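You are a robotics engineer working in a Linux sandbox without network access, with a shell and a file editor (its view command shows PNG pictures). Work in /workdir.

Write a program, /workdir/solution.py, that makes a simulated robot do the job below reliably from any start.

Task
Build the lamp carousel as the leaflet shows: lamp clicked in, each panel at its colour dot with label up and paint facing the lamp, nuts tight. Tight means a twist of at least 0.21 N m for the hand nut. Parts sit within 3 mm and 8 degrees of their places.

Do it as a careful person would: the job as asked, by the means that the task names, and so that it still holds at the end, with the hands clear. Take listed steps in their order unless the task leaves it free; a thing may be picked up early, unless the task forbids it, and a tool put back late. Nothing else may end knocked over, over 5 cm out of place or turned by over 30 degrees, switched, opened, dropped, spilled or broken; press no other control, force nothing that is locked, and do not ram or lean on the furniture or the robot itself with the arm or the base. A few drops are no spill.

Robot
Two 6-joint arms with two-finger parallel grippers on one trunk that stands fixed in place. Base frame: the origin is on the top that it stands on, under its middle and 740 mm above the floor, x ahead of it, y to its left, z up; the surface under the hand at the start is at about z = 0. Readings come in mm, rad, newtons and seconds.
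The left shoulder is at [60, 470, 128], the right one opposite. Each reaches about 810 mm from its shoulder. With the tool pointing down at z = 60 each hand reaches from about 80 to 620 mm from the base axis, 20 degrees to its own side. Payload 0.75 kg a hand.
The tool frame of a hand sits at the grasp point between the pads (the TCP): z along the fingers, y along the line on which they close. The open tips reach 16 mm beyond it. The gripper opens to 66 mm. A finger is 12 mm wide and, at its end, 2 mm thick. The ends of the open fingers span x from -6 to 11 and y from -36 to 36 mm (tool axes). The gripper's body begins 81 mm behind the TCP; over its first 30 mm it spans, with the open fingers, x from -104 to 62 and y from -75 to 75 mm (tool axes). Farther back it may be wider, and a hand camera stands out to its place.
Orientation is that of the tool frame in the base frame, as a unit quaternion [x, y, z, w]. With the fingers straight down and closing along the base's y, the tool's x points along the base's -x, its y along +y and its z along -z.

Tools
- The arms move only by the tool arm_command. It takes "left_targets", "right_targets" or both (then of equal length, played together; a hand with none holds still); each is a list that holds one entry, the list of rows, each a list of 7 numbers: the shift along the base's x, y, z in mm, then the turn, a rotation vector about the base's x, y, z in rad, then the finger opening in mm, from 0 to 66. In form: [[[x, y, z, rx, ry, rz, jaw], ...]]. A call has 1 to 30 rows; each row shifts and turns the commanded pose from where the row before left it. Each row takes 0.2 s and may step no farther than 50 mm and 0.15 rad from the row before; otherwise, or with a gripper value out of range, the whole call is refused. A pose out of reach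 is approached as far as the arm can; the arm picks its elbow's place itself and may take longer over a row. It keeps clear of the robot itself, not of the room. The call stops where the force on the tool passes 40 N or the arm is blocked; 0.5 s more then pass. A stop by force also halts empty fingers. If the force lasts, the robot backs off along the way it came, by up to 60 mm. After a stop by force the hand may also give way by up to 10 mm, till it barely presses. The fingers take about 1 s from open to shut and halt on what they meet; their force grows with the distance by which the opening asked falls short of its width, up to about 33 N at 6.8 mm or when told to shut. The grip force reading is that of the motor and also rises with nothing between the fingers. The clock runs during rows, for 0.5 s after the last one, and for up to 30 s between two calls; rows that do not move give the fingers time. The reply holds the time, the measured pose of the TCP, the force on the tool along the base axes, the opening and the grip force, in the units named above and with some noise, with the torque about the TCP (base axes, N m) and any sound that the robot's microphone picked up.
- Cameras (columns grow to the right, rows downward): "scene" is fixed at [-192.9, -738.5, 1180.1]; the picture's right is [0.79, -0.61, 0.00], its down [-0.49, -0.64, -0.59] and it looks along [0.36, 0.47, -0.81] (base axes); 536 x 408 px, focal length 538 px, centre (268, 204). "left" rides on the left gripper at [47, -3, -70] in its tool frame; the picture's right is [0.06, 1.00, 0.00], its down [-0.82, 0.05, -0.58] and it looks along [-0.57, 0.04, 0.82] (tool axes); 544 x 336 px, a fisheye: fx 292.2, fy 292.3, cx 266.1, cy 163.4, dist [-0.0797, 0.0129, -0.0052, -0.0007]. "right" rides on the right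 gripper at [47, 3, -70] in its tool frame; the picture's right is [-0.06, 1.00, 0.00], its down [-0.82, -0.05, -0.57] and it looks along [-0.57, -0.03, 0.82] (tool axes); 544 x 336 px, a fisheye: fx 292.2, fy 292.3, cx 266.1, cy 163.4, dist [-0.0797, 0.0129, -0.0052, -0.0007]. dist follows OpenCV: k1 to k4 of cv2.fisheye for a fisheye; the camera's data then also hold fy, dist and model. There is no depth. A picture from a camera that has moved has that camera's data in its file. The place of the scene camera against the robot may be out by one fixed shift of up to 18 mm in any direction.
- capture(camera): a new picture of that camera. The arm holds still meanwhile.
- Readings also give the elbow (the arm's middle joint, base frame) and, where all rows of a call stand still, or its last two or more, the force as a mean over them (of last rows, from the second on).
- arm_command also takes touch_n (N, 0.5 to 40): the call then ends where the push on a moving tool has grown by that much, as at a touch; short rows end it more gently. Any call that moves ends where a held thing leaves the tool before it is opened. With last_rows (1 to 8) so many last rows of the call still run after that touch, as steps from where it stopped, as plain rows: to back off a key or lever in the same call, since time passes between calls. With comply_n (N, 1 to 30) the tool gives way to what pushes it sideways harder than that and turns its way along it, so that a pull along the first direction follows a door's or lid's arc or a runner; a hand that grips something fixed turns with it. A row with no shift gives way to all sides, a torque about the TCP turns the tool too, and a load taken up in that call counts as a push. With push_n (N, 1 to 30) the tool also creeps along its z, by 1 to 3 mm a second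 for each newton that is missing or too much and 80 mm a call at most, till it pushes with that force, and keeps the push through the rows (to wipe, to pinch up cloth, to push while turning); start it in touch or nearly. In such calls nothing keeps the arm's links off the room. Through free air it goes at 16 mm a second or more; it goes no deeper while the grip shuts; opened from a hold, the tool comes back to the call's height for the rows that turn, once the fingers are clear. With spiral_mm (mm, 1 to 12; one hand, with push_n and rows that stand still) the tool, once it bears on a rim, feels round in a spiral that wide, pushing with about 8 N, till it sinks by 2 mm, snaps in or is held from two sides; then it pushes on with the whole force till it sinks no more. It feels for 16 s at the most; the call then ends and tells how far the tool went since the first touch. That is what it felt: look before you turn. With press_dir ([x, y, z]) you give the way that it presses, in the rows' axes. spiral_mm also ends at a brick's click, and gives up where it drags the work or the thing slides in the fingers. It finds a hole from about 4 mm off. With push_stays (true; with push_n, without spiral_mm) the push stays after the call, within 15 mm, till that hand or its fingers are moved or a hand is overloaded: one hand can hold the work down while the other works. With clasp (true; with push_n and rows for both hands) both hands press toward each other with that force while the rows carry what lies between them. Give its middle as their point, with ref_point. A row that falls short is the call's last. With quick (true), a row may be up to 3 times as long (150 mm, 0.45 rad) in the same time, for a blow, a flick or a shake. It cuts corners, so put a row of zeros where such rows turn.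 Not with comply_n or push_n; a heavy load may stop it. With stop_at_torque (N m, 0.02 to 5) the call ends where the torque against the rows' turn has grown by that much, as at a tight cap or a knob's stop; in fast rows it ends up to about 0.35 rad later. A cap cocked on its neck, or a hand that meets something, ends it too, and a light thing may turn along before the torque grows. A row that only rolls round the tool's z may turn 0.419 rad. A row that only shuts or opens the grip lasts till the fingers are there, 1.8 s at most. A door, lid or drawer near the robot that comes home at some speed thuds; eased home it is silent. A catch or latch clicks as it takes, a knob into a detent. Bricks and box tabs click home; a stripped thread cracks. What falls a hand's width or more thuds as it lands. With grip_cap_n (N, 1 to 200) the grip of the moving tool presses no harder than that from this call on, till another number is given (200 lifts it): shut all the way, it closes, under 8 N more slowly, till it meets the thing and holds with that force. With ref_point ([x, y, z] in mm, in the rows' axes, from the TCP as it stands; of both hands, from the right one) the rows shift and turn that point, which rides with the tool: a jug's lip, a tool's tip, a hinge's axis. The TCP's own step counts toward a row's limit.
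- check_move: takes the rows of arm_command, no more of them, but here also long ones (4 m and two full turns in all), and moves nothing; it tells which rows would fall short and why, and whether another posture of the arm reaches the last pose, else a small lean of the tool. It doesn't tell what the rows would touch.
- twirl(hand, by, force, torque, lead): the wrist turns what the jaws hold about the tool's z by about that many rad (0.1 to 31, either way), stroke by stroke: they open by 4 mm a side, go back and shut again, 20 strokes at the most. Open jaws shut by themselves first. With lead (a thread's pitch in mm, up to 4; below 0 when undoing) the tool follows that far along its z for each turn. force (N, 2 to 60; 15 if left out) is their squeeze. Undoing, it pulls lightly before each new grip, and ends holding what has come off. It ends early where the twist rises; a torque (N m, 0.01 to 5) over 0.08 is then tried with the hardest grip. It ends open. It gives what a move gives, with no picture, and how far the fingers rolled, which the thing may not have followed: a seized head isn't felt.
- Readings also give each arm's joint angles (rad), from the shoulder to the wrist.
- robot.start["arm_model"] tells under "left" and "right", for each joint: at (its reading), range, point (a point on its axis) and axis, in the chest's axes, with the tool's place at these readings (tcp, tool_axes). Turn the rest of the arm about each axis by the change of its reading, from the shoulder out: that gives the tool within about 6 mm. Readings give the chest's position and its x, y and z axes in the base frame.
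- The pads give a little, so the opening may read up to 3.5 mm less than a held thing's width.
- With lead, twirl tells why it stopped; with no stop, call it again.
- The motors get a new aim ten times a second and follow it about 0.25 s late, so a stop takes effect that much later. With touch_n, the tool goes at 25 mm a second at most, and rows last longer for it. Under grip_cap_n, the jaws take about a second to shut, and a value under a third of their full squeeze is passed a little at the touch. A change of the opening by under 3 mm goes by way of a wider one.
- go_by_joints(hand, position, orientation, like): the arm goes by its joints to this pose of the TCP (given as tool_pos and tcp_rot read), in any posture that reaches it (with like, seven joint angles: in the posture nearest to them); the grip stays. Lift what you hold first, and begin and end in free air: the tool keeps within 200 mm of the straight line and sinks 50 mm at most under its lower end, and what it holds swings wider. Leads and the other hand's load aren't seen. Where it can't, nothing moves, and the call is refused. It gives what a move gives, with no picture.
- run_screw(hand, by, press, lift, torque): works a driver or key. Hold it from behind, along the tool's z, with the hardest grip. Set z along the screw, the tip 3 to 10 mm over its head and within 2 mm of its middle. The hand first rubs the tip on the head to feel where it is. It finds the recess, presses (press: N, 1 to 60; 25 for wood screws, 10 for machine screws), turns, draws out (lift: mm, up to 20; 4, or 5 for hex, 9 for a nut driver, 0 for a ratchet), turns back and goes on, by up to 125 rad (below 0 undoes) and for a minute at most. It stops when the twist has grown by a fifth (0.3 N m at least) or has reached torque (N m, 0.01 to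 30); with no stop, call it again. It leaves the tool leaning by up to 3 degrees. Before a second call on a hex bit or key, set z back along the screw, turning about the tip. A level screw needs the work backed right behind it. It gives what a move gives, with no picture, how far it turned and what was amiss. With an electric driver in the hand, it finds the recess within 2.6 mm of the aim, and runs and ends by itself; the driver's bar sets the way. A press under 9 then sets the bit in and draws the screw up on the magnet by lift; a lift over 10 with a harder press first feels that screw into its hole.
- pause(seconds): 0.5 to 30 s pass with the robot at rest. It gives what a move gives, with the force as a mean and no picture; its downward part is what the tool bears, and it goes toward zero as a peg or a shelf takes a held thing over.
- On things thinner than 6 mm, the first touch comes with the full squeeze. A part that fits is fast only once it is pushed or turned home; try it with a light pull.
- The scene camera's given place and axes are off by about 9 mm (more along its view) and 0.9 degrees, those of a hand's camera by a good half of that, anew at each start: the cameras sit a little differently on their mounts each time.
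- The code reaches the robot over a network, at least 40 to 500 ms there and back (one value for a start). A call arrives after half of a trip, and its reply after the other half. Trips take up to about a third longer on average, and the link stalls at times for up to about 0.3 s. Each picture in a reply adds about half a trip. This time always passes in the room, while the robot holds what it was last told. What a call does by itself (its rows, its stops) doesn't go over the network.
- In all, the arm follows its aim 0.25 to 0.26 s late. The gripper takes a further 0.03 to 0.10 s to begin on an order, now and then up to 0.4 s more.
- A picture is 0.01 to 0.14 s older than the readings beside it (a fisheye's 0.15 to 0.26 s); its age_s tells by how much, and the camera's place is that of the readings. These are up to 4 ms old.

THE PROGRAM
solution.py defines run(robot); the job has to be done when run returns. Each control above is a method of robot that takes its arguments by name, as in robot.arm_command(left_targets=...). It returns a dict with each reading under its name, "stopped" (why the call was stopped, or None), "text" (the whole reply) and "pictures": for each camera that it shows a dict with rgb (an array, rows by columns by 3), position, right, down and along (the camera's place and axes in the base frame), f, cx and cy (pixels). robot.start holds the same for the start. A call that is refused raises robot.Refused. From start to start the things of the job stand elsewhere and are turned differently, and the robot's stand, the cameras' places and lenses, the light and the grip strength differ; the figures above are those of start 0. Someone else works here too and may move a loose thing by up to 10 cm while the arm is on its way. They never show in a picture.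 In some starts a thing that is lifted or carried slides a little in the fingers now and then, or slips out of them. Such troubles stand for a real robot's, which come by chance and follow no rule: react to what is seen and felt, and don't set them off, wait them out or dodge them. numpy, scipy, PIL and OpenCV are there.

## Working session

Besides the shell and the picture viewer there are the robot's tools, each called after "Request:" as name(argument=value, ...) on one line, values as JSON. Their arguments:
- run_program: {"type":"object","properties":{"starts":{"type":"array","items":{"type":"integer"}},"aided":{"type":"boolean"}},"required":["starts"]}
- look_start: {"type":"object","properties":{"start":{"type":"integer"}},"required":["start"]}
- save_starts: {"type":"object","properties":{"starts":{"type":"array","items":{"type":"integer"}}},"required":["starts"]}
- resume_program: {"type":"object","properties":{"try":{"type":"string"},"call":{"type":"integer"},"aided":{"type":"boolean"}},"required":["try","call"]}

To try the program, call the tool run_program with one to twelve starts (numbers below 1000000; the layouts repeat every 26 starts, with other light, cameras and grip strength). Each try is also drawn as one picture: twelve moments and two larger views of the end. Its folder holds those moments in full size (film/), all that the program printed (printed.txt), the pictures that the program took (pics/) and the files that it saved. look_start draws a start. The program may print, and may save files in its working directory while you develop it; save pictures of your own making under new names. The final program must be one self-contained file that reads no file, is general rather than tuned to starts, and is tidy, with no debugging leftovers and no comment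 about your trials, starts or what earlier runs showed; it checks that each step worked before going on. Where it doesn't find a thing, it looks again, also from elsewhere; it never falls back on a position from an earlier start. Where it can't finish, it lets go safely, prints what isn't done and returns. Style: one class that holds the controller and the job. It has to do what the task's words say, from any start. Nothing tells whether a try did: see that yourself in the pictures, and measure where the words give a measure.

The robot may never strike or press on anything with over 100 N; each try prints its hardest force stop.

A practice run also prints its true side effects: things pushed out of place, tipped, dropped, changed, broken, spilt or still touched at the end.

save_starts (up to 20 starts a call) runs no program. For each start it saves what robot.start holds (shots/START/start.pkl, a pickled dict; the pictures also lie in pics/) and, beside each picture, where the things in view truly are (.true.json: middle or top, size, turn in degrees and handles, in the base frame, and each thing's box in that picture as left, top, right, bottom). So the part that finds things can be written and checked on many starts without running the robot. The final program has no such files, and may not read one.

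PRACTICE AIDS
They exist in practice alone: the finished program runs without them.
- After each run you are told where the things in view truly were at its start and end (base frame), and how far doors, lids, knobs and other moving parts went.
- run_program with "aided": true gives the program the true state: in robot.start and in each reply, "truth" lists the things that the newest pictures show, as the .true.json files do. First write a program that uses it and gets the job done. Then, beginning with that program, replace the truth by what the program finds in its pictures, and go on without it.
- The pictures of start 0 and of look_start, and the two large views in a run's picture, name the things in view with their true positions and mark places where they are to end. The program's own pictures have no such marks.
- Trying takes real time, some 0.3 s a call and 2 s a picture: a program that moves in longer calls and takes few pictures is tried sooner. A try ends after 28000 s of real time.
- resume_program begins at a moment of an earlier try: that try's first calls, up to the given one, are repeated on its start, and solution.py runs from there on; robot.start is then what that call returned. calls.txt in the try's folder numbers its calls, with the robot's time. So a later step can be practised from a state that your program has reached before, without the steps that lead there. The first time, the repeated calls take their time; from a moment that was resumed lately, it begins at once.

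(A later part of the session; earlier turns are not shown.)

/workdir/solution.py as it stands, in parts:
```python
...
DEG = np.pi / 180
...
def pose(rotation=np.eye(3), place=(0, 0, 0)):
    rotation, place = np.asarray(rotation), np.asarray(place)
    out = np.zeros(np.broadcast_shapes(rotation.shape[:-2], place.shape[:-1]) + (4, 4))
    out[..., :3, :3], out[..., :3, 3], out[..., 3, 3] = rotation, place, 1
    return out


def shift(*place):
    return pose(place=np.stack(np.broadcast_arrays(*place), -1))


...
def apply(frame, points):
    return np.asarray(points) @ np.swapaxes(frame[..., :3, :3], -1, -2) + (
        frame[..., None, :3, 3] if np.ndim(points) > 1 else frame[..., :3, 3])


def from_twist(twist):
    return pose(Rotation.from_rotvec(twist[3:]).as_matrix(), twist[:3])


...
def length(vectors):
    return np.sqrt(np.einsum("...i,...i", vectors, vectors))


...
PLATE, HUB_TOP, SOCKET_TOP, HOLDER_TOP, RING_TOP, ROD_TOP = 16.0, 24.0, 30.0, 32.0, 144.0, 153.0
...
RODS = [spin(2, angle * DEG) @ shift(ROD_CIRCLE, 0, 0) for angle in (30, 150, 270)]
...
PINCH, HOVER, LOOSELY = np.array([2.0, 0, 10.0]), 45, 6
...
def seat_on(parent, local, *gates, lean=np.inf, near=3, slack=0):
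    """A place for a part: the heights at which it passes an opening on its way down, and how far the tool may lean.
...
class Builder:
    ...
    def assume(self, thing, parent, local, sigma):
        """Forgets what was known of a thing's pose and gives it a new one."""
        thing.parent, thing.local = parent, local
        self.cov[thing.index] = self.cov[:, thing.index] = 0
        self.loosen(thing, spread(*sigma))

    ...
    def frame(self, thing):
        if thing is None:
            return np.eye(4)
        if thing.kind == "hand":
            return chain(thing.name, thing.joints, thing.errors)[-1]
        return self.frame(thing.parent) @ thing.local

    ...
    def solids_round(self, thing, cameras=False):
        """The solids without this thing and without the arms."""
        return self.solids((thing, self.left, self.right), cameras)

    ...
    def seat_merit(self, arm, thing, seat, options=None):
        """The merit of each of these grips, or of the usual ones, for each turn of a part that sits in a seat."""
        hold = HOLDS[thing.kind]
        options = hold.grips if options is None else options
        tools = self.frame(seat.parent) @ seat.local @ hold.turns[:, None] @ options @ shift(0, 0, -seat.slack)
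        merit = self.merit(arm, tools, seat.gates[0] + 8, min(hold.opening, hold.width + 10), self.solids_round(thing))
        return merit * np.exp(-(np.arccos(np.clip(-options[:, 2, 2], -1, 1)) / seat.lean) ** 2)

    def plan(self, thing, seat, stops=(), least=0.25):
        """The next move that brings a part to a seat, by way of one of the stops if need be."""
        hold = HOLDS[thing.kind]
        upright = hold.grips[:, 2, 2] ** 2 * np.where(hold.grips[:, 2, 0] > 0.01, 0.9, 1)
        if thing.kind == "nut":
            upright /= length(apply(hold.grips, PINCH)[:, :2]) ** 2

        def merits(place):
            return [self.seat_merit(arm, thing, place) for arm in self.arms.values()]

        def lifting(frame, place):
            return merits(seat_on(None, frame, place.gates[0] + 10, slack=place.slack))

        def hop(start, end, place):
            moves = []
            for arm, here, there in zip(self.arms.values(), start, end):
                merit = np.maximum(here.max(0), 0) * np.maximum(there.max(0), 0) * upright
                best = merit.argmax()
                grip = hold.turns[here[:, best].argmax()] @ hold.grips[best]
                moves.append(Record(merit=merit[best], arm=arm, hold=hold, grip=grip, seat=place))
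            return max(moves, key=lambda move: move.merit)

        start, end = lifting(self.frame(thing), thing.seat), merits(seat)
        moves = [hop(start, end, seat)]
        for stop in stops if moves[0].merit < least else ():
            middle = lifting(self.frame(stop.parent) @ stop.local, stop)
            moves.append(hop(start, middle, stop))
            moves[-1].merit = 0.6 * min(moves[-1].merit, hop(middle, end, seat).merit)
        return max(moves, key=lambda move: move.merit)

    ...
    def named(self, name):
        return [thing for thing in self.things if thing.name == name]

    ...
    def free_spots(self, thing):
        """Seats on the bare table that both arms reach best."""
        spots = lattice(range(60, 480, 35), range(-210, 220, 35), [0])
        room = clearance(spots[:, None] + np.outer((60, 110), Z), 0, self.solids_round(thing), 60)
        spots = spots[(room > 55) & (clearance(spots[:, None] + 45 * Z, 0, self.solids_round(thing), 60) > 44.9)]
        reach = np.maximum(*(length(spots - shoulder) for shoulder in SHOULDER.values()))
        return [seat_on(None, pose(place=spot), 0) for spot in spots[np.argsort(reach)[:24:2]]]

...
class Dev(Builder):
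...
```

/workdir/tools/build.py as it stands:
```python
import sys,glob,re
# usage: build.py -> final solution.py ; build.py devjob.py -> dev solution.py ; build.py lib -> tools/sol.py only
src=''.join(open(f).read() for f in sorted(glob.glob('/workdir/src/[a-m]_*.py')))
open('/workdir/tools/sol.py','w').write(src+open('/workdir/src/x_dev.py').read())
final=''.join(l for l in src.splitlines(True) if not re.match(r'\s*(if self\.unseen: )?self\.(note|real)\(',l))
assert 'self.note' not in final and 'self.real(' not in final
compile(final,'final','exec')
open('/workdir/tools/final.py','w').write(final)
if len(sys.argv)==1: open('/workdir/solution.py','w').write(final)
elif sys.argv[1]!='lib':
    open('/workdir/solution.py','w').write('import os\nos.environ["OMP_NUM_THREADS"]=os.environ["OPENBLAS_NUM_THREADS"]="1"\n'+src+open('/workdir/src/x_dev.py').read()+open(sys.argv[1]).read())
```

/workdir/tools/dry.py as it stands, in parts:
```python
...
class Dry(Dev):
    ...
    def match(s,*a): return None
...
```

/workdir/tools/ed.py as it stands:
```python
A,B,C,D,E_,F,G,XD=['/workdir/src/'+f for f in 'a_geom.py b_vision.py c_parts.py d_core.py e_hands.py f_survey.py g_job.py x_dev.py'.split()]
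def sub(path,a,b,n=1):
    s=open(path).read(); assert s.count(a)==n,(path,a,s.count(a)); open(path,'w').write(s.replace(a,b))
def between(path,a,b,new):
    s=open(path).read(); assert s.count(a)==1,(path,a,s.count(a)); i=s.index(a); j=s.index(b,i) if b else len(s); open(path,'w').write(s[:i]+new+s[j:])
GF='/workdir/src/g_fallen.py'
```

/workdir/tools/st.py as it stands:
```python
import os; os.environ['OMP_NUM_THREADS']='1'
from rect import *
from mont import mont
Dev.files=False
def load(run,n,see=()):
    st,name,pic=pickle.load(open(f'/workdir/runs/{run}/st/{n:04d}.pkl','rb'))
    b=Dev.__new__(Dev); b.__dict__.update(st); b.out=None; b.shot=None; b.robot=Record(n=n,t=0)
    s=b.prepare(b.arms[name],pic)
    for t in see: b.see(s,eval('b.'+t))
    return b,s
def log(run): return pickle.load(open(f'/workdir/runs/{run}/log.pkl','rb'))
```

View /workdir/tmp/m.png

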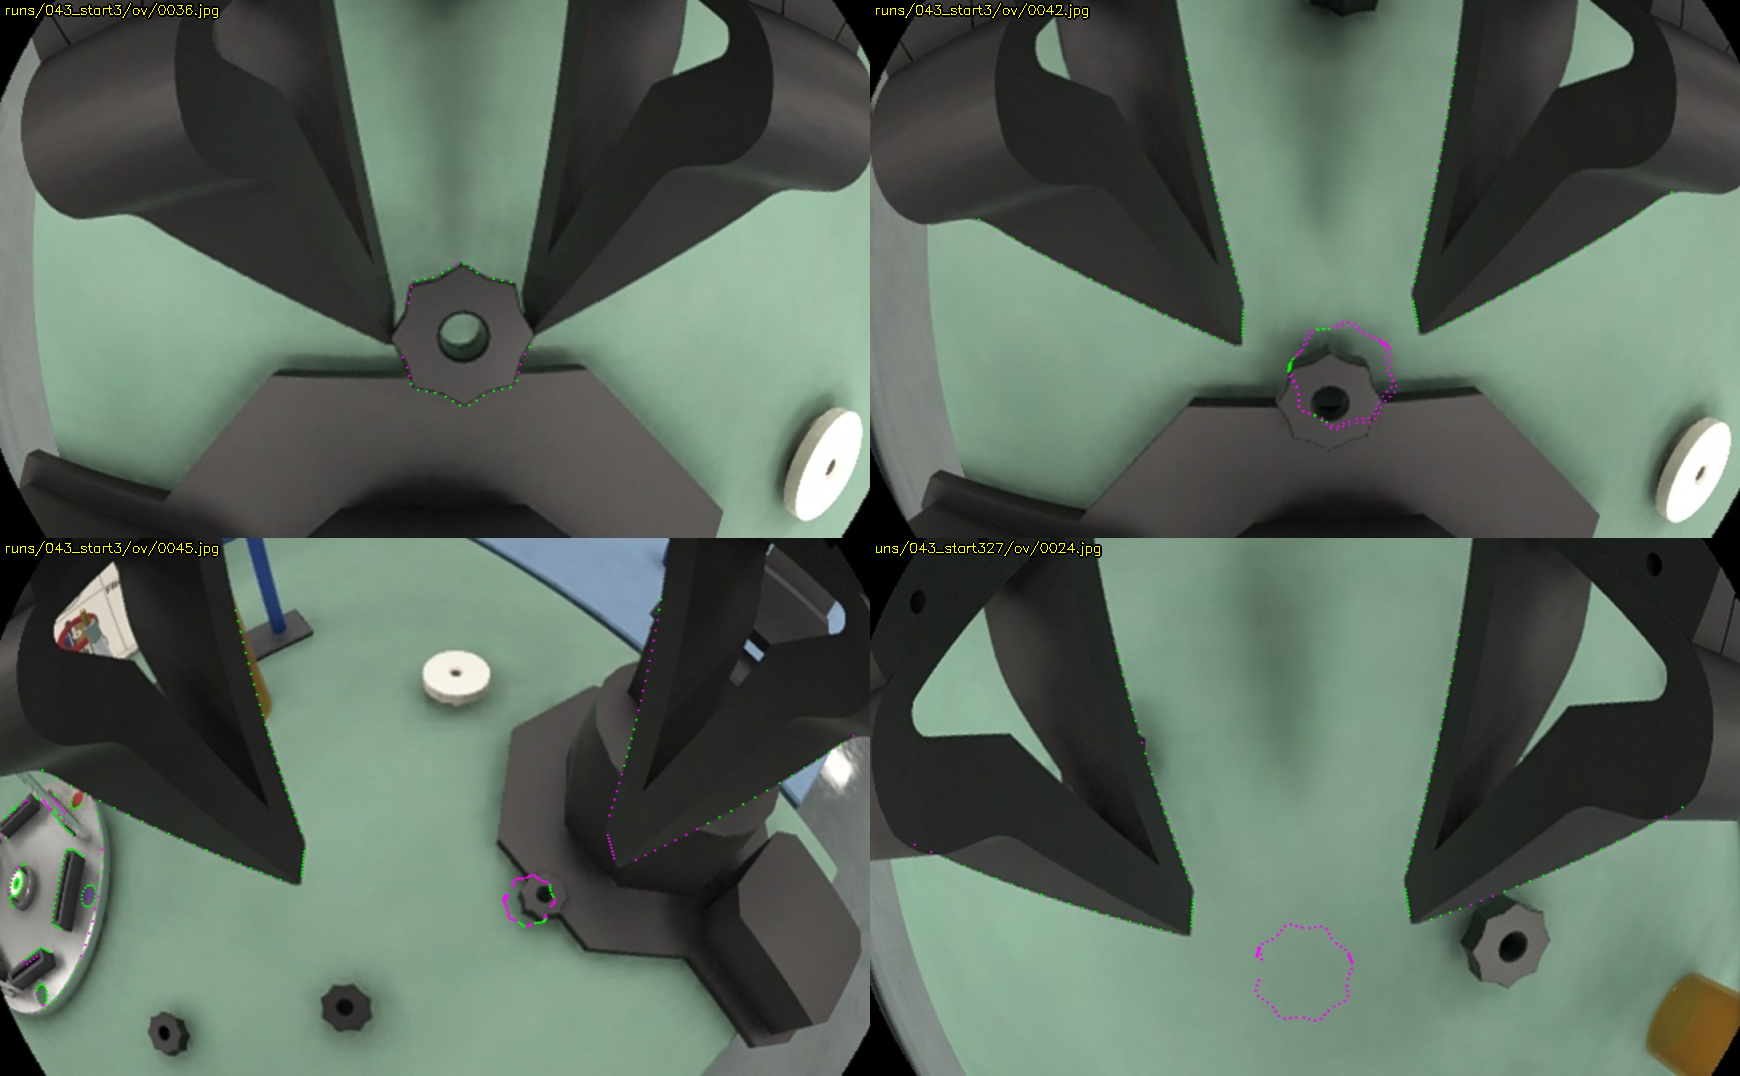

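```bash
cd /workdir; cat > tmp/e.py <<'E'
from ed import *
sub(E_,'''        if thing.kind == "nut":
            upright /= length(apply(hold.grips, PINCH)[:, :2]) ** 2
''','')
sub(E_,'''self.solids_round(thing))
        return merit * np.exp(-(np.arccos''','''self.solids_round(thing))
        if thing.kind == "nut":
            merit = merit / np.maximum(length(apply(options, PINCH)[:, :2]), 1)
        return merit * np.exp(-(np.arccos''')
E
PYTHONPATH=tools:$PYTHONPATH python3 tmp/e.py; python3 tools/build.py; python3 tools/lint.py; cp solution.py bak/final_044.py; mkdir -p bak/src_21; cp src/* bak/src_21
cat > tmp/p5.py <<'E'
import sys,glob; sys.path.insert(0,'/workdir/tools')
from st import *
Dev.quiet=True
for run,n in (('043_start3',42),('043_start3',45)):
    b,s=load(run,n); nut=min(b.named('nut'),key=lambda t:length(b.frame(t)[:2,3]-(65,-355)))
    x=b.match(s,nut); print(run,n,len(x.edges),round(x.share,2),(b.frame(nut)@from_twist(x.twist))[:3,3].round(1))
p=np.array([65,-356,0.]); b.assume(nut,None,pose(place=p),(2,2,.02,1e-4,1e-4,.1)); nut.seat=seat_on(None,pose(place=p),0)
mv=b.plan(nut,seat_on(b.base, RODS[0] @ shift(0, 0, ROD_TOP - 3), 3, lean=7 * DEG),b.free_spots(nut)); print(mv.merit,apply(mv.grip,PINCH),mv.seat.local[:3,3])
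E
(timeout 100 python3 tools/dry.py 15 > tmp/o1.txt 2>&1 &) ; python3 tmp/p5.py; sleep 45; cat tmp/o1.txt; diff bak/final_039.py solution.py
```

```text
unused const _
undefined set()
2521 lines; >140: 0 >130: 0 >120: 0
043_start3 42 43 0.32 [  65.4 -356.4    0.1]
043_start3 45 42 0.67 [  62.4 -361.5    0.5]
0.0008707825563901898 [ 0.   6.5 11. ] [  60. -175.    0.]
The carousel is built.
15 cpu42 calls 885 t1607 lam:R0(1.00) nar:R8(.95) wid:R8(.96) lid:R0(.40) blu:R24(.49) yel:L10(.46) yel:R0(.86) red:L24(.67) ora:L24(.66) gre:L8(.89) pur:L8(.76) spa:R16(.06) spa:L40(.10) spa:R16(.56) spa:R16(.56) rin:L16(.45) nut:R0(.01) nut:L12(.01) nut:R0(.51) nut:R0(.51) BAD 0 []
727c727
<                   for solid in placed(shift(*place[:2], 0), [drum(112, 0, 22), drum(76, 0, 190)]))]
---
>                   for solid in placed(shift(*place[:2], 0), [drum(108, 0, 9), drum(76, 0, 190)]))]
759a760,761
> # Of a nut that lies against something, the fingers only reach the near half.
> SHALLOW_GRIPS = grips([shift(back, 0, 11) for back in (4, 6.5, 9)], leans=(-32 * DEG, -38 * DEG))
768c770
<     "nut": holding(26, 9, 200, grips([shift(-1, 0, 11)], leans=NUT_LEANS)),
---
>     "nut": holding(26, 9, 200, np.vstack([grips([shift(-1, 0, 11)], leans=NUT_LEANS), SHALLOW_GRIPS])),
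986,987c988,994
<         own = hidden(eye, edges[:, :3], SOLIDS[thing.kind], -2.2)
<         return edges[~(own | hidden(camera[:3, 3], apply(frame, edges[:, :3]), others, 0.8))]
---
>         points = apply(frame, edges[:, :3])
>         lost = hidden(eye, edges[:, :3], SOLIDS[thing.kind], -2.2) | hidden(camera[:3, 3], points, others, 0.8)
>         if thing.kind == "nut" and thing.parent is None:
>             # A black edge doesn't show in front of the black robot, and in its shade only by colour.
>             lost |= np.isfinite(sight(camera[:3, 3], points, ROBOT_SOLIDS, -3))
>             edges[:, -1] = list(CUES).index("not mat")
>         return edges[~lost]
1280a1288,1289
>         if thing.kind == "nut":
>             merit = merit / np.maximum(length(apply(options, PINCH)[:, :2]), 1)
1424,1428c1433,1444
<         for back, within in ((22, 3), (thing.seat.slack + 1, 0.8)) if blocked else ((22, 3), (7, 2), (0, 0.8)):
<             self.settle(arm, apply(self.frame(thing) @ move.grip, PINCH - back * Z), PINCH, within, 4)
<         if blocked:
<             rest = apply(self.frame(thing) @ move.grip, PINCH) - apply(self.frame(arm), PINCH)
<             self.slide(arm, rest, PINCH, 4, False)
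---
>         steps = ((22, 3), (thing.seat.slack + 1, 0.8)) if blocked else ((22, 3), (7, 2), (0, 0.8))
>         goal = self.frame(thing) @ move.grip
>         try:
>             for back, within in steps:
>                 self.settle(arm, apply(goal, PINCH - back * Z), PINCH, within, 4)
>             if blocked:
>                 self.slide(arm, apply(goal, PINCH) - apply(self.frame(arm), PINCH), PINCH, 4, False)
>         except RuntimeError:
>             # Where the robot halts the hand a little short, the grip still does for setting a part down elsewhere.
>             near = length(apply(goal, PINCH) - apply(self.frame(arm), PINCH)) < 6
>             if self.reply["stopped"] or not (near and move.seat and move.seat.parent is None):
>                 raise
1440c1456,1457
<         self.settle(move.arm, apply(self.frame(move.arm), PINCH) + rise * Z, PINCH, 2, 2)
---
>         back = -0.4 * (thing.kind == "nut") * self.frame(move.arm)[:3, 2] * (1, 1, 0)
>         self.settle(move.arm, apply(self.frame(move.arm), PINCH) + rise * (Z + back), PINCH, 2, 2)
```

Request:
run_program(starts=[327,290,291,292,293,295,296,297,298,299,306,307])

```text
start 327: the program ran to its end; ended at 2210 s after 1327 calls; force stops 0; side effects: none; picture: runs/044_start327/film.png
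truly, at the start (base frame, mm): carousel base middle [346.0, -65.0, 77.0], turned 172.0 degrees; red exposure panel middle [295.0, 198.0, 68.0], turned -96.0 degrees; yellow exposure panel middle [226.0, 267.0, 68.0], turned -96.0 degrees; blue exposure panel middle [213.0, 144.0, 68.0], turned -96.0 degrees; orange exposure panel middle [289.0, 136.0, 68.0], turned -96.0 degrees; green exposure panel middle [224.0, 205.0, 68.0], turned -96.0 degrees; purple exposure panel middle [301.0, 259.0, 68.0], turned -96.0 degrees; narrow filter tube middle [221.0, -449.0, 57.0], turned -77.0 degrees; wide filter tube middle [248.0, -379.0, 57.0], turned 96.0 degrees; filter lid middle [444.0, -342.0, 9.0], turned 32.0 degrees; spacer tube middle [335.0, -332.0, 67.0], turned -76.0 degrees; spacer tube middle [347.0, -382.0, 67.0], turned -76.0 degrees; spacer tube middle [359.0, -433.0, 67.0], turned -76.0 degrees; top ring middle [496.0, 228.0, 17.0], turned -95.0 degrees; xenon lamp middle [323.0, -281.0, 69.0], turned -76.0 degrees; hand nut middle [258.0, -234.0, 8.0], turned 83.0 degrees
truly, at the end (base frame, mm): carousel base middle [344.0, -65.0, 77.0], turned 175.0 degrees; red exposure panel middle [273.0, -97.0, 76.0], turned 115.0 degrees; yellow exposure panel middle [338.0, -142.0, 76.0], turned 175.0 degrees; blue exposure panel middle [408.0, -110.0, 76.0], turned -125.0 degrees; orange exposure panel middle [415.0, -32.0, 76.0], turned -65.0 degrees; green exposure panel middle [351.0, 13.0, 76.0], turned -5.0 degrees; purple exposure panel middle [281.0, -19.0, 76.0], turned 55.0 degrees; wide filter tube middle [345.0, -64.0, 73.0], turned 121.0 degrees; filter lid middle [344.0, -64.0, 132.0], turned 87.0 degrees; spacer tube middle [397.0, 12.0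, 77.0], turned 2.0 degrees; spacer tube middle [252.0, -56.0, 77.0], turned 9.0 degrees; spacer tube middle [383.0, -149.0, 77.0], turned -80.0 degrees; top ring middle [344.0, -64.0, 141.0], turned 175.0 degrees; hand nut middle [397.0, 12.0, 152.0], turned -177.0 degrees; hand nut middle [251.0, -56.0, 152.0], turned -45.0 degrees; hand nut middle [383.0, -149.0, 152.0], turned 87.0 degrees
Trying again: the left arm stopped: stopped in row 8 (left hand): the held thing left the tool; the commanded pose is now the measured one.
Trying again: the ring doesn't go in.
Trying again: the nut isn't where it was.
The carousel is built.

start 290: the program ran to its end; ended at 1694 s after 943 calls; force stops 0; side effects: none; picture: runs/044_start290/film.png
truly, at the start (base frame, mm): carousel base middle [284.0, -12.0, 77.0], turned -87.0 degrees; red exposure panel middle [300.0, 245.0, 68.0], turned -85.0 degrees; yellow exposure panel middle [219.0, 300.0, 68.0], turned -85.0 degrees; blue exposure panel middle [230.0, 176.0, 68.0], turned -85.0 degrees; orange exposure panel middle [305.0, 183.0, 68.0], turned -85.0 degrees; green exposure panel middle [228.0, 238.0, 68.0], turned -85.0 degrees; purple exposure panel middle [295.0, 306.0, 68.0], turned -85.0 degrees; narrow filter tube middle [503.0, -396.0, 57.0], turned 52.0 degrees; wide filter tube middle [19.0, -104.0, 57.0], turned -175.0 degrees; filter lid middle [264.0, -417.0, 9.0], turned -137.0 degrees; spacer tube middle [343.0, -226.0, 67.0], turned -96.0 degrees; spacer tube middle [338.0, -278.0, 67.0], turned -96.0 degrees; spacer tube middle [333.0, -330.0, 67.0], turned -96.0 degrees; top ring middle [486.0, 298.0, 17.0], turned -85.0 degrees; xenon lamp middle [349.0, -175.0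, 69.0], turned -96.0 degrees; hand nut middle [251.0, -166.0, 8.0], turned 15.0 degrees
truly, at the end (base frame, mm): carousel base middle [284.0, -22.0, 77.0], turned -89.0 degrees; red exposure panel middle [324.0, -89.0, 76.0], turned -149.0 degrees; yellow exposure panel middle [363.0, -20.0, 76.0], turned -89.0 degrees; blue exposure panel middle [322.0, 47.0, 76.0], turned -28.0 degrees; orange exposure panel middle [244.0, 46.0, 76.0], turned 31.0 degrees; green exposure panel middle [207.0, -23.0, 76.0], turned 91.0 degrees; purple exposure panel middle [246.0, -90.0, 76.0], turned 151.0 degrees; wide filter tube middle [284.0, -22.0, 73.0], turned 171.0 degrees; filter lid middle [285.0, -21.0, 132.0], turned -152.0 degrees; spacer tube middle [203.0, 24.0, 77.0], turned -75.0 degrees; spacer tube middle [364.0, 27.0, 77.0], turned -18.0 degrees; spacer tube middle [287.0, -114.0, 77.0], turned -113.0 degrees; top ring middle [284.0, -21.0, 141.0], turned -89.0 degrees; hand nut middle [286.0, -115.0, 152.0], turned 97.0 degrees; hand nut middle [203.0, 23.0, 152.0], turned 49.0 degrees; hand nut middle [364.0, 26.0, 152.0], turned -117.0 degrees
The carousel is built.

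start 291: the program ran to its end; ended at 2178 s after 1144 calls; force stops 0; side effects: none; picture: runs/044_start291/film.png
truly, at the start (base frame, mm): carousel base middle [267.0, -5.0, 77.0], turned -90.0 degrees; red exposure panel middle [216.0, 214.0, 68.0], turned -111.0 degrees; yellow exposure panel middle [167.0, 299.0, 68.0], turned -111.0 degrees; blue exposure panel middle [123.0, 184.0, 68.0], turned -111.0 degrees; orange exposure panel middle [194.0, 156.0, 68.0], turned -111.0 degrees; green exposure panel middle [149.0, 240.0, 68.0], turned -111.0 degrees; purple exposure panel middle [238.0, 272.0, 68.0], turned -111.0 degrees; narrow filter tube middle [281.0, -237.0, 57.0], turned -72.0 degrees; wide filter tube middle [38.0, -105.0, 57.0], turned 124.0 degrees; filter lid middle [441.0, -241.0, 9.0], turned 1.0 degrees; spacer tube middle [361.0, -256.0, 67.0], turned -90.0 degrees; spacer tube middle [361.0, -308.0, 67.0], turned -90.0 degrees; spacer tube middle [361.0, -360.0, 67.0], turned -90.0 degrees; top ring middle [436.0, 313.0, 17.0], turned -85.0 degrees; xenon lamp middle [360.0, -204.0, 69.0], turned -90.0 degrees; hand nut middle [120.0, -131.0, 8.0], turned 179.0 degrees
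truly, at the end (base frame, mm): carousel base middle [264.0, -6.0, 77.0], turned -88.0 degrees; red exposure panel middle [306.0, -72.0, 76.0], turned -148.0 degrees; yellow exposure panel middle [343.0, -4.0, 76.0], turned -88.0 degrees; blue exposure panel middle [301.0, 62.0, 76.0], turned -28.0 degrees; orange exposure panel middle [223.0, 60.0, 76.0], turned 32.0 degrees; green exposure panel middle [187.0, -9.0, 76.0], turned 91.0 degrees; purple exposure panel middle [228.0, -76.0, 76.0], turned 152.0 degrees; wide filter tube middle [265.0, -7.0, 73.0], turned 95.0 degrees; filter lid middle [265.0, -7.0, 132.0], turned -43.0 degrees; spacer tube middle [268.0, -99.0, 77.0], turned -19.0 degrees; spacer tube middle [344.0, 43.0, 77.0], turned -16.0 degrees; spacer tube middle [183.0, 38.0, 77.0], turned 115.0 degrees; top ring middle [264.0, -6.0, 141.0], turned -88.0 degrees; hand nut middle [267.0, -99.0, 152.0], turned 125.0 degrees; hand nut middle [183.0, 38.0, 152.0], turned 2.0 degrees; hand nut middle [344.0, 42.0, 152.0], turned -25.0 degrees
Trying again: the right arm stopped: stopped in row 3 (right hand): the held thing left the tool; the commanded pose is now the measured one.
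Trying again: the right arm stopped: stopped in row 24 (right hand): the held thing left the tool; the commanded pose is now the measured one.
The carousel is built.

start 292: the program ran to its end; ended at 1764 s after 988 calls; force stops 0; side effects: none; picture: runs/044_start292/film.png
truly, at the start (base frame, mm): carousel base middle [237.0, 39.0, 77.0], turned -2.0 degrees; red exposure panel middle [168.0, 277.0, 68.0], turned -80.0 degrees; yellow exposure panel middle [83.0, 326.0, 68.0], turned -80.0 degrees; blue exposure panel middle [104.0, 203.0, 68.0], turned -80.0 degrees; orange exposure panel middle [179.0, 216.0, 68.0], turned -80.0 degrees; green exposure panel middle [97.0, 265.0, 68.0], turned -80.0 degrees; purple exposure panel middle [157.0, 339.0, 68.0], turned -80.0 degrees; narrow filter tube middle [395.0, -88.0, 57.0], turned 103.0 degrees; wide filter tube middle [225.0, -281.0, 57.0], turned 172.0 degrees; filter lid middle [397.0, -224.0, 9.0], turned 74.0 degrees; spacer tube middle [301.0, -185.0, 67.0], turned -88.0 degrees; spacer tube middle [303.0, -237.0, 67.0], turned -88.0 degrees; spacer tube middle [304.0, -289.0, 67.0], turned -88.0 degrees; top ring middle [415.0, 366.0, 17.0], turned -94.0 degrees; xenon lamp middle [299.0, -134.0, 69.0], turned -88.0 degrees; hand nut middle [159.0, -114.0, 8.0], turned 127.0 degrees
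truly, at the end (base frame, mm): carousel base middle [238.0, 48.0, 77.0], turned 3.0 degrees; red exposure panel middle [303.0, 90.0, 76.0], turned -57.0 degrees; yellow exposure panel middle [233.0, 126.0, 76.0], turned 3.0 degrees; blue exposure panel middle [168.0, 82.0, 76.0], turned 63.0 degrees; orange exposure panel middle [173.0, 5.0, 76.0], turned 123.0 degrees; green exposure panel middle [243.0, -30.0, 76.0], turned -177.0 degrees; purple exposure panel middle [308.0, 13.0, 76.0], turned -117.0 degrees; wide filter tube middle [238.0, 49.0, 73.0], turned -155.0 degrees; filter lid middle [238.0, 48.0, 132.0], turned 93.0 degrees; spacer tube middle [196.0, -35.0, 77.0], turned 55.0 degrees; spacer tube middle [331.0, 54.0, 77.0], turned -81.0 degrees; spacer tube middle [187.0, 126.0, 77.0], turned -95.0 degrees; top ring middle [238.0, 48.0, 141.0], turned -117.0 degrees; hand nut middle [331.0, 53.0, 152.0], turned 45.0 degrees; hand nut middle [196.0, -35.0, 152.0], turned 7.0 degrees; hand nut middle [187.0, 126.0, 152.0], turned -157.0 degrees
The carousel is built.

start 293: the program ran to its end; ended at 2046 s after 1070 calls; force stops 0; side effects: none; picture: runs/044_start293/film.png
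truly, at the start (base frame, mm): carousel base middle [210.0, -27.0, 77.0], turned -92.0 degrees; red exposure panel middle [201.0, 256.0, 68.0], turned -104.0 degrees; yellow exposure panel middle [142.0, 335.0, 68.0], turned -104.0 degrees; blue exposure panel middle [112.0, 215.0, 68.0], turned -104.0 degrees; orange exposure panel middle [185.0, 196.0, 68.0], turned -104.0 degrees; green exposure panel middle [131.0, 274.0, 68.0], turned -104.0 degrees; purple exposure panel middle [216.0, 316.0, 68.0], turned -104.0 degrees; narrow filter tube middle [221.0, -192.0, 57.0], turned 15.0 degrees; wide filter tube middle [413.0, -42.0, 57.0], turned 135.0 degrees; filter lid middle [461.0, -351.0, 9.0], turned 148.0 degrees; spacer tube middle [370.0, -229.0, 67.0], turned -90.0 degrees; spacer tube middle [370.0, -281.0, 67.0], turned -90.0 degrees; spacer tube middle [370.0, -333.0, 67.0], turned -90.0 degrees; top ring middle [405.0, 282.0, 17.0], turned -94.0 degrees; xenon lamp middle [370.0, -177.0, 69.0], turned -90.0 degrees; hand nut middle [293.0, -255.0, 8.0], turned -115.0 degrees
truly, at the end (base frame, mm): carousel base middle [205.0, -34.0, 77.0], turned -87.0 degrees; red exposure panel middle [247.0, -100.0, 76.0], turned -147.0 degrees; yellow exposure panel middle [283.0, -30.0, 76.0], turned -87.0 degrees; blue exposure panel middle [241.0, 36.0, 76.0], turned -26.0 degrees; orange exposure panel middle [163.0, 31.0, 76.0], turned 33.0 degrees; green exposure panel middle [127.0, -37.0, 76.0], turned 93.0 degrees; purple exposure panel middle [170.0, -103.0, 76.0], turned 153.0 degrees; wide filter tube middle [206.0, -34.0, 73.0], turned 168.0 degrees; filter lid middle [205.0, -33.0, 132.0], turned -90.0 degrees; spacer tube middle [122.0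, 9.0, 77.0], turned -34.0 degrees; spacer tube middle [210.0, -126.0, 77.0], turned -110.0 degrees; spacer tube middle [283.0, 17.0, 77.0], turned -2.0 degrees; top ring middle [205.0, -33.0, 141.0], turned -87.0 degrees; hand nut middle [210.0, -127.0, 152.0], turned -112.0 degrees; hand nut middle [283.0, 17.0, 152.0], turned 39.0 degrees; hand nut middle [122.0, 9.0, 152.0], turned -140.0 degrees
Trying again: the left arm stopped: stopped in row 5 (left hand): the held thing left the tool; the commanded pose is now the measured one.
The carousel is built.

start 295: the program ran to its end; ended at 1703 s after 977 calls; force stops 0; side effects: none; picture: runs/044_start295/film.png
truly, at the start (base frame, mm): carousel base middle [254.0, -12.0, 77.0], turned -88.0 degrees; red exposure panel middle [189.0, 237.0, 68.0], turned -106.0 degrees; yellow exposure panel middle [133.0, 318.0, 68.0], turned -106.0 degrees; blue exposure panel middle [99.0, 198.0, 68.0], turned -106.0 degrees; orange exposure panel middle [172.0, 178.0, 68.0], turned -106.0 degrees; green exposure panel middle [120.0, 257.0, 68.0], turned -106.0 degrees; purple exposure panel middle [206.0, 297.0, 68.0], turned -106.0 degrees; narrow filter tube middle [409.0, 115.0, 57.0], turned 67.0 degrees; wide filter tube middle [374.0, -427.0, 57.0], turned -77.0 degrees; filter lid middle [86.0, -262.0, 9.0], turned 36.0 degrees; spacer tube middle [398.0, -241.0, 67.0], turned -64.0 degrees; spacer tube middle [420.0, -288.0, 67.0], turned -64.0 degrees; spacer tube middle [443.0, -335.0, 67.0], turned -64.0 degrees; top ring middle [448.0, 298.0, 17.0], turned -90.0 degrees; xenon lamp middle [375.0, -194.0, 69.0], turned -64.0 degrees; hand nut middle [233.0, -197.0, 8.0],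 turned -114.0 degrees
truly, at the end (base frame, mm): carousel base middle [253.0, -16.0, 77.0], turned -86.0 degrees; red exposure panel middle [296.0, -80.0, 76.0], turned -146.0 degrees; yellow exposure panel middle [330.0, -10.0, 76.0], turned -86.0 degrees; blue exposure panel middle [287.0, 54.0, 76.0], turned -26.0 degrees; orange exposure panel middle [209.0, 49.0, 76.0], turned 34.0 degrees; green exposure panel middle [175.0, -20.0, 76.0], turned 94.0 degrees; purple exposure panel middle [218.0, -86.0, 76.0], turned 154.0 degrees; wide filter tube middle [253.0, -15.0, 73.0], turned -14.0 degrees; filter lid middle [253.0, -15.0, 132.0], turned 25.0 degrees; spacer tube middle [259.0, -108.0, 77.0], turned -111.0 degrees; spacer tube middle [170.0, 26.0, 77.0], turned -13.0 degrees; spacer tube middle [331.0, 36.0, 77.0], turned -22.0 degrees; top ring middle [253.0, -16.0, 141.0], turned -86.0 degrees; hand nut middle [259.0, -109.0, 152.0], turned -41.0 degrees; hand nut middle [330.0, 36.0, 152.0], turned 55.0 degrees; hand nut middle [170.0, 25.0, 152.0], turned 60.0 degrees
The carousel is built.

start 296: the program ran to its end; ended at 1754 s after 976 calls; force stops 0; side effects: none; picture: runs/044_start296/film.png
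truly, at the start (base frame, mm): carousel base middle [285.0, 0.0, 77.0], turned -90.0 degrees; red exposure panel middle [210.0, 282.0, 68.0], turned -68.0 degrees; yellow exposure panel middle [116.0, 311.0, 68.0], turned -68.0 degrees; blue exposure panel middle [163.0, 196.0, 68.0], turned -68.0 degrees; orange exposure panel middle [233.0, 224.0, 68.0], turned -68.0 degrees; green exposure panel middle [143.0, 255.0, 68.0], turned -68.0 degrees; purple exposure panel middle [186.0, 339.0, 68.0], turned -68.0 degrees; narrow filter tube middle [458.0, -107.0, 57.0], turned -32.0 degrees; wide filter tube middle [278.0, -231.0, 57.0], turned 157.0 degrees; filter lid middle [297.0, -370.0, 9.0], turned -53.0 degrees; spacer tube middle [423.0, -257.0, 67.0], turned -111.0 degrees; spacer tube middle [404.0, -306.0, 67.0], turned -111.0 degrees; spacer tube middle [386.0, -354.0, 67.0], turned -111.0 degrees; top ring middle [435.0, 284.0, 17.0], turned -89.0 degrees; xenon lamp middle [441.0, -208.0, 69.0], turned -111.0 degrees; hand nut middle [257.0, -156.0, 8.0], turned -57.0 degrees
truly, at the end (base frame, mm): carousel base middle [285.0, -1.0, 77.0], turned -91.0 degrees; red exposure panel middle [324.0, -69.0, 76.0], turned -150.0 degrees; yellow exposure panel middle [363.0, -1.0, 76.0], turned -90.0 degrees; blue exposure panel middle [325.0, 66.0, 76.0], turned -30.0 degrees; orange exposure panel middle [248.0, 67.0, 76.0], turned 29.0 degrees; green exposure panel middle [208.0, 0.0, 76.0], turned 89.0 degrees; purple exposure panel middle [246.0, -68.0, 76.0], turned 149.0 degrees; wide filter tube middle [286.0, -1.0, 73.0], turned 170.0 degrees; filter lid middle [285.0, -1.0, 132.0], turned -84.0 degrees; spacer tube middle [206.0, 47.0,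 77.0], turned -59.0 degrees; spacer tube middle [367.0, 45.0, 77.0], turned -20.0 degrees; spacer tube middle [284.0, -93.0, 77.0], turned -149.0 degrees; top ring middle [285.0, -1.0, 141.0], turned -90.0 degrees; hand nut middle [284.0, -94.0, 152.0], turned 39.0 degrees; hand nut middle [367.0, 45.0, 152.0], turned 137.0 degrees; hand nut middle [205.0, 47.0, 152.0], turned 144.0 degrees
The carousel is built.

start 297: the program ran to its end; ended at 1719 s after 973 calls; force stops 0; side effects: none; picture: runs/044_start297/film.png
truly, at the start (base frame, mm): carousel base middle [215.0, 34.0, 77.0], turned -90.0 degrees; red exposure panel middle [226.0, 272.0, 68.0], turned -96.0 degrees; yellow exposure panel middle [157.0, 342.0, 68.0], turned -96.0 degrees; blue exposure panel middle [144.0, 218.0, 68.0], turned -96.0 degrees; orange exposure panel middle [220.0, 210.0, 68.0], turned -96.0 degrees; green exposure panel middle [154.0, 280.0, 68.0], turned -96.0 degrees; purple exposure panel middle [232.0, 334.0, 68.0], turned -96.0 degrees; narrow filter tube middle [410.0, -396.0, 57.0], turned 149.0 degrees; wide filter tube middle [65.0, -229.0, 57.0], turned -25.0 degrees; filter lid middle [301.0, -424.0, 9.0], turned 19.0 degrees; spacer tube middle [285.0, -190.0, 67.0], turned -75.0 degrees; spacer tube middle [299.0, -240.0, 67.0], turned -75.0 degrees; spacer tube middle [312.0, -290.0, 67.0], turned -75.0 degrees; top ring middle [418.0, 351.0, 17.0], turned -91.0 degrees; xenon lamp middle [272.0, -140.0, 69.0], turned -75.0 degrees; hand nut middle [167.0, -172.0, 8.0], turned 178.0 degrees
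truly, at the end (base frame, mm): carousel base middle [212.0, 32.0, 77.0], turned -96.0 degrees; red exposure panel middle [245.0, -38.0, 76.0], turned -155.0 degrees; yellow exposure panel middle [290.0, 25.0, 76.0], turned -95.0 degrees; blue exposure panel middle [257.0, 96.0, 76.0], turned -35.0 degrees; orange exposure panel middle [180.0, 103.0, 76.0], turned 24.0 degrees; green exposure panel middle [134.0, 40.0, 76.0], turned 84.0 degrees; purple exposure panel middle [166.0, -31.0, 76.0], turned 144.0 degrees; wide filter tube middle [212.0, 33.0, 73.0], turned -45.0 degrees; filter lid middle [212.0, 33.0, 132.0], turned 119.0 degrees; spacer tube middle [203.0, -60.0, 77.0], turned -30.0 degrees; spacer tube middle [137.0, 87.0, 77.0], turned -42.0 degrees; spacer tube middle [297.0, 71.0, 77.0], turned -27.0 degrees; top ring middle [212.0, 33.0, 141.0], turned -95.0 degrees; hand nut middle [203.0, -60.0, 152.0], turned 176.0 degrees; hand nut middle [136.0, 86.0, 152.0], turned 101.0 degrees; hand nut middle [297.0, 71.0, 152.0], turned -3.0 degrees
The carousel is built.

start 298: the program ran to its end; ended at 1890 s after 1051 calls; force stops 0; side effects: none; picture: runs/044_start298/film.png
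truly, at the start (base frame, mm): carousel base middle [285.0, 0.0, 77.0], turned -90.0 degrees; red exposure panel middle [266.0, 246.0, 68.0], turned -98.0 degrees; yellow exposure panel middle [200.0, 319.0, 68.0], turned -98.0 degrees; blue exposure panel middle [182.0, 196.0, 68.0], turned -98.0 degrees; orange exposure panel middle [257.0, 185.0, 68.0], turned -98.0 degrees; green exposure panel middle [195.0, 257.0, 68.0], turned -98.0 degrees; purple exposure panel middle [276.0, 307.0, 68.0], turned -98.0 degrees; narrow filter tube middle [194.0, -384.0, 57.0], turned 154.0 degrees; wide filter tube middle [428.0, -340.0, 57.0], turned -15.0 degrees; filter lid middle [447.0, -57.0, 9.0], turned 132.0 degrees; spacer tube middle [335.0, -210.0, 67.0], turned -82.0 degrees; spacer tube middle [342.0, -261.0, 67.0], turned -82.0 degrees; spacer tube middle [349.0, -313.0, 67.0], turned -82.0 degrees; top ring middle [505.0, 280.0, 17.0], turned -103.0 degrees; xenon lamp middle [328.0, -158.0, 69.0], turned -82.0 degrees; hand nut middle [201.0, -197.0, 8.0], turned -120.0 degrees
truly, at the end (base frame, mm): carousel base middle [282.0, -2.0, 77.0], turned -94.0 degrees; red exposure panel middle [317.0, -72.0, 76.0], turned -155.0 degrees; yellow exposure panel middle [360.0, -8.0, 76.0], turned -94.0 degrees; blue exposure panel middle [326.0, 63.0, 76.0], turned -34.0 degrees; orange exposure panel middle [248.0, 69.0, 76.0], turned 26.0 degrees; green exposure panel middle [205.0, 5.0, 76.0], turned 86.0 degrees; purple exposure panel middle [238.0, -66.0, 76.0], turned 146.0 degrees; wide filter tube middle [282.0, -2.0, 73.0], turned 26.0 degrees; filter lid middle [282.0, -2.0, 132.0], turned 144.0 degrees; spacer tube middle [206.0, 51.0, 77.0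], turned -66.0 degrees; spacer tube middle [367.0, 39.0, 77.0], turned -6.0 degrees; spacer tube middle [276.0, -94.0, 77.0], turned -134.0 degrees; top ring middle [282.0, -2.0, 141.0], turned -94.0 degrees; hand nut middle [206.0, 51.0, 152.0], turned -73.0 degrees; hand nut middle [366.0, 39.0, 152.0], turned 47.0 degrees; hand nut middle [275.0, -94.0, 152.0], turned -31.0 degrees
Trying again: the right arm stopped: stopped in row 8 (right hand): the held thing left the tool; the commanded pose is now the measured one.
The carousel is built.

start 299: the program ran to its end; ended at 2603 s after 1129 calls; force stops 0; side effects: none; picture: runs/044_start299/film.png
truly, at the start (base frame, mm): carousel base middle [284.0, 42.0, 77.0], turned -88.0 degrees; red exposure panel middle [199.0, 315.0, 68.0], turned -65.0 degrees; yellow exposure panel middle [104.0, 339.0, 68.0], turned -65.0 degrees; blue exposure panel middle [157.0, 227.0, 68.0], turned -65.0 degrees; orange exposure panel middle [225.0, 259.0, 68.0], turned -65.0 degrees; green exposure panel middle [134.0, 285.0, 68.0], turned -65.0 degrees; purple exposure panel middle [172.0, 371.0, 68.0], turned -65.0 degrees; narrow filter tube middle [273.0, -315.0, 57.0], turned 42.0 degrees; wide filter tube middle [446.0, -17.0, 57.0], turned -163.0 degrees; filter lid middle [318.0, -388.0, 9.0], turned -50.0 degrees; spacer tube middle [434.0, -170.0, 67.0], turned -104.0 degrees; spacer tube middle [421.0, -220.0, 67.0], turned -104.0 degrees; spacer tube middle [408.0, -271.0, 67.0], turned -104.0 degrees; top ring middle [425.0, 336.0, 17.0], turned -94.0 degrees; xenon lamp middle [447.0, -120.0, 69.0], turned -104.0 degrees; hand nut middle [82.0, -77.0, 8.0], turned 93.0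 degrees
truly, at the end (base frame, mm): carousel base middle [277.0, 42.0, 77.0], turned -95.0 degrees; red exposure panel middle [311.0, -29.0, 76.0], turned -154.0 degrees; yellow exposure panel middle [355.0, 35.0, 76.0], turned -94.0 degrees; blue exposure panel middle [321.0, 106.0, 76.0], turned -34.0 degrees; orange exposure panel middle [243.0, 111.0, 76.0], turned 26.0 degrees; green exposure panel middle [199.0, 48.0, 76.0], turned 86.0 degrees; purple exposure panel middle [233.0, -23.0, 76.0], turned 146.0 degrees; wide filter tube middle [277.0, 42.0, 73.0], turned -151.0 degrees; filter lid middle [277.0, 42.0, 132.0], turned -10.0 degrees; spacer tube middle [361.0, 81.0, 77.0], turned -107.0 degrees; spacer tube middle [270.0, -51.0, 77.0], turned -29.0 degrees; spacer tube middle [201.0, 95.0, 77.0], turned -42.0 degrees; top ring middle [277.0, 42.0, 141.0], turned -95.0 degrees; hand nut middle [200.0, 94.0, 152.0], turned 66.0 degrees; hand nut middle [269.0, -51.0, 152.0], turned -16.0 degrees; hand nut middle [361.0, 81.0, 152.0], turned -116.0 degrees
Trying again: the nut isn't where it was.
Trying again: the left arm stopped: stopped in row 12 (left hand): the held thing left the tool; the commanded pose is now the measured one.
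Trying again: the nut has slipped out.
The carousel is built.

start 306: the program ran to its end; ended at 1680 s after 944 calls; force stops 0; side effects: none; picture: runs/044_start306/film.png
truly, at the start (base frame, mm): carousel base middle [322.0, -19.0, 77.0], turned -86.0 degrees; red exposure panel middle [287.0, 283.0, 68.0], turned -80.0 degrees; yellow exposure panel middle [202.0, 331.0, 68.0], turned -80.0 degrees; blue exposure panel middle [223.0, 209.0, 68.0], turned -80.0 degrees; orange exposure panel middle [298.0, 222.0, 68.0], turned -80.0 degrees; green exposure panel middle [216.0, 271.0, 68.0], turned -80.0 degrees; purple exposure panel middle [277.0, 344.0, 68.0], turned -80.0 degrees; narrow filter tube middle [-6.0, -270.0, 57.0], turned -57.0 degrees; wide filter tube middle [268.0, -292.0, 57.0], turned -151.0 degrees; filter lid middle [133.0, -74.0, 9.0], turned 30.0 degrees; spacer tube middle [398.0, -259.0, 67.0], turned -101.0 degrees; spacer tube middle [388.0, -310.0, 67.0], turned -101.0 degrees; spacer tube middle [378.0, -362.0, 67.0], turned -101.0 degrees; top ring middle [494.0, 295.0, 17.0], turned -109.0 degrees; xenon lamp middle [408.0, -208.0, 69.0], turned -101.0 degrees; hand nut middle [207.0, -188.0, 8.0], turned 109.0 degrees
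truly, at the end (base frame, mm): carousel base middle [322.0, -23.0, 77.0], turned -87.0 degrees; red exposure panel middle [364.0, -89.0, 76.0], turned -147.0 degrees; yellow exposure panel middle [400.0, -20.0, 76.0], turned -87.0 degrees; blue exposure panel middle [358.0, 47.0, 76.0], turned -27.0 degrees; orange exposure panel middle [280.0, 42.0, 76.0], turned 33.0 degrees; green exposure panel middle [245.0, -27.0, 76.0], turned 92.0 degrees; purple exposure panel middle [286.0, -92.0, 76.0], turned 152.0 degrees; wide filter tube middle [322.0, -23.0, 73.0], turned -162.0 degrees; filter lid middle [322.0, -22.0, 132.0], turned 78.0 degrees; spacer tube middle [401.0, 27.0, 77.0], turned -28.0 degrees; spacer tube middle [327.0, -115.0, 77.0], turned -127.0 degrees; spacer tube middle [240.0, 20.0, 77.0], turned -34.0 degrees; top ring middle [322.0, -22.0, 141.0], turned 153.0 degrees; hand nut middle [327.0, -116.0, 152.0], turned 21.0 degrees; hand nut middle [400.0, 27.0, 152.0], turned 140.0 degrees; hand nut middle [240.0, 20.0, 152.0], turned 112.0 degrees
Trying again: the nut isn't where it was.
The carousel is built.

start 307: the program ran to its end; ended at 1718 s after 942 calls; force stops 0; side effects: none; picture: runs/044_start307/film.png
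truly, at the start (base frame, mm): carousel base middle [285.0, 0.0, 77.0], turned -90.0 degrees; red exposure panel middle [253.0, 253.0, 68.0], turned -82.0 degrees; yellow exposure panel middle [170.0, 305.0, 68.0], turned -82.0 degrees; blue exposure panel middle [186.0, 182.0, 68.0], turned -82.0 degrees; orange exposure panel middle [261.0, 192.0, 68.0], turned -82.0 degrees; green exposure panel middle [182.0, 244.0, 68.0], turned -82.0 degrees; purple exposure panel middle [245.0, 315.0, 68.0], turned -82.0 degrees; narrow filter tube middle [439.0, -84.0, 57.0], turned 126.0 degrees; wide filter tube middle [232.0, -297.0, 57.0], turned 166.0 degrees; filter lid middle [361.0, -439.0, 9.0], turned 81.0 degrees; spacer tube middle [387.0, -244.0, 67.0], turned -70.0 degrees; spacer tube middle [405.0, -293.0, 67.0], turned -70.0 degrees; spacer tube middle [423.0, -342.0, 67.0], turned -70.0 degrees; top ring middle [451.0, 279.0, 17.0], turned -89.0 degrees; xenon lamp middle [369.0, -196.0, 69.0], turned -70.0 degrees; hand nut middle [86.0, -54.0, 8.0], turned -165.0 degrees
truly, at the end (base frame, mm): carousel base middle [277.0, 1.0, 77.0], turned -97.0 degrees; red exposure panel middle [308.0, -71.0, 76.0], turned -157.0 degrees; yellow exposure panel middle [354.0, -8.0, 76.0], turned -97.0 degrees; blue exposure panel middle [324.0, 63.0, 76.0], turned -37.0 degrees; orange exposure panel middle [247.0, 73.0, 76.0], turned 23.0 degrees; green exposure panel middle [200.0, 10.0, 76.0], turned 83.0 degrees; purple exposure panel middle [230.0, -61.0, 76.0], turned 142.0 degrees; wide filter tube middle [278.0, 1.0, 73.0], turned 178.0 degrees; filter lid middle [278.0, 1.0, 132.0], turned 133.0 degrees; spacer tube middle [363.0, 37.0, 77.0], turned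 15.0 degrees; spacer tube middle [266.0, -92.0, 77.0], turned -7.0 degrees; spacer tube middle [203.0, 58.0, 77.0], turned -20.0 degrees; top ring middle [277.0, 1.0, 141.0], turned -97.0 degrees; hand nut middle [363.0, 37.0, 152.0], turned 177.0 degrees; hand nut middle [265.0, -92.0, 152.0], turned -19.0 degrees; hand nut middle [203.0, 57.0, 152.0], turned 31.0 degrees
Trying again: the nut isn't where it was.
The carousel is built.
```

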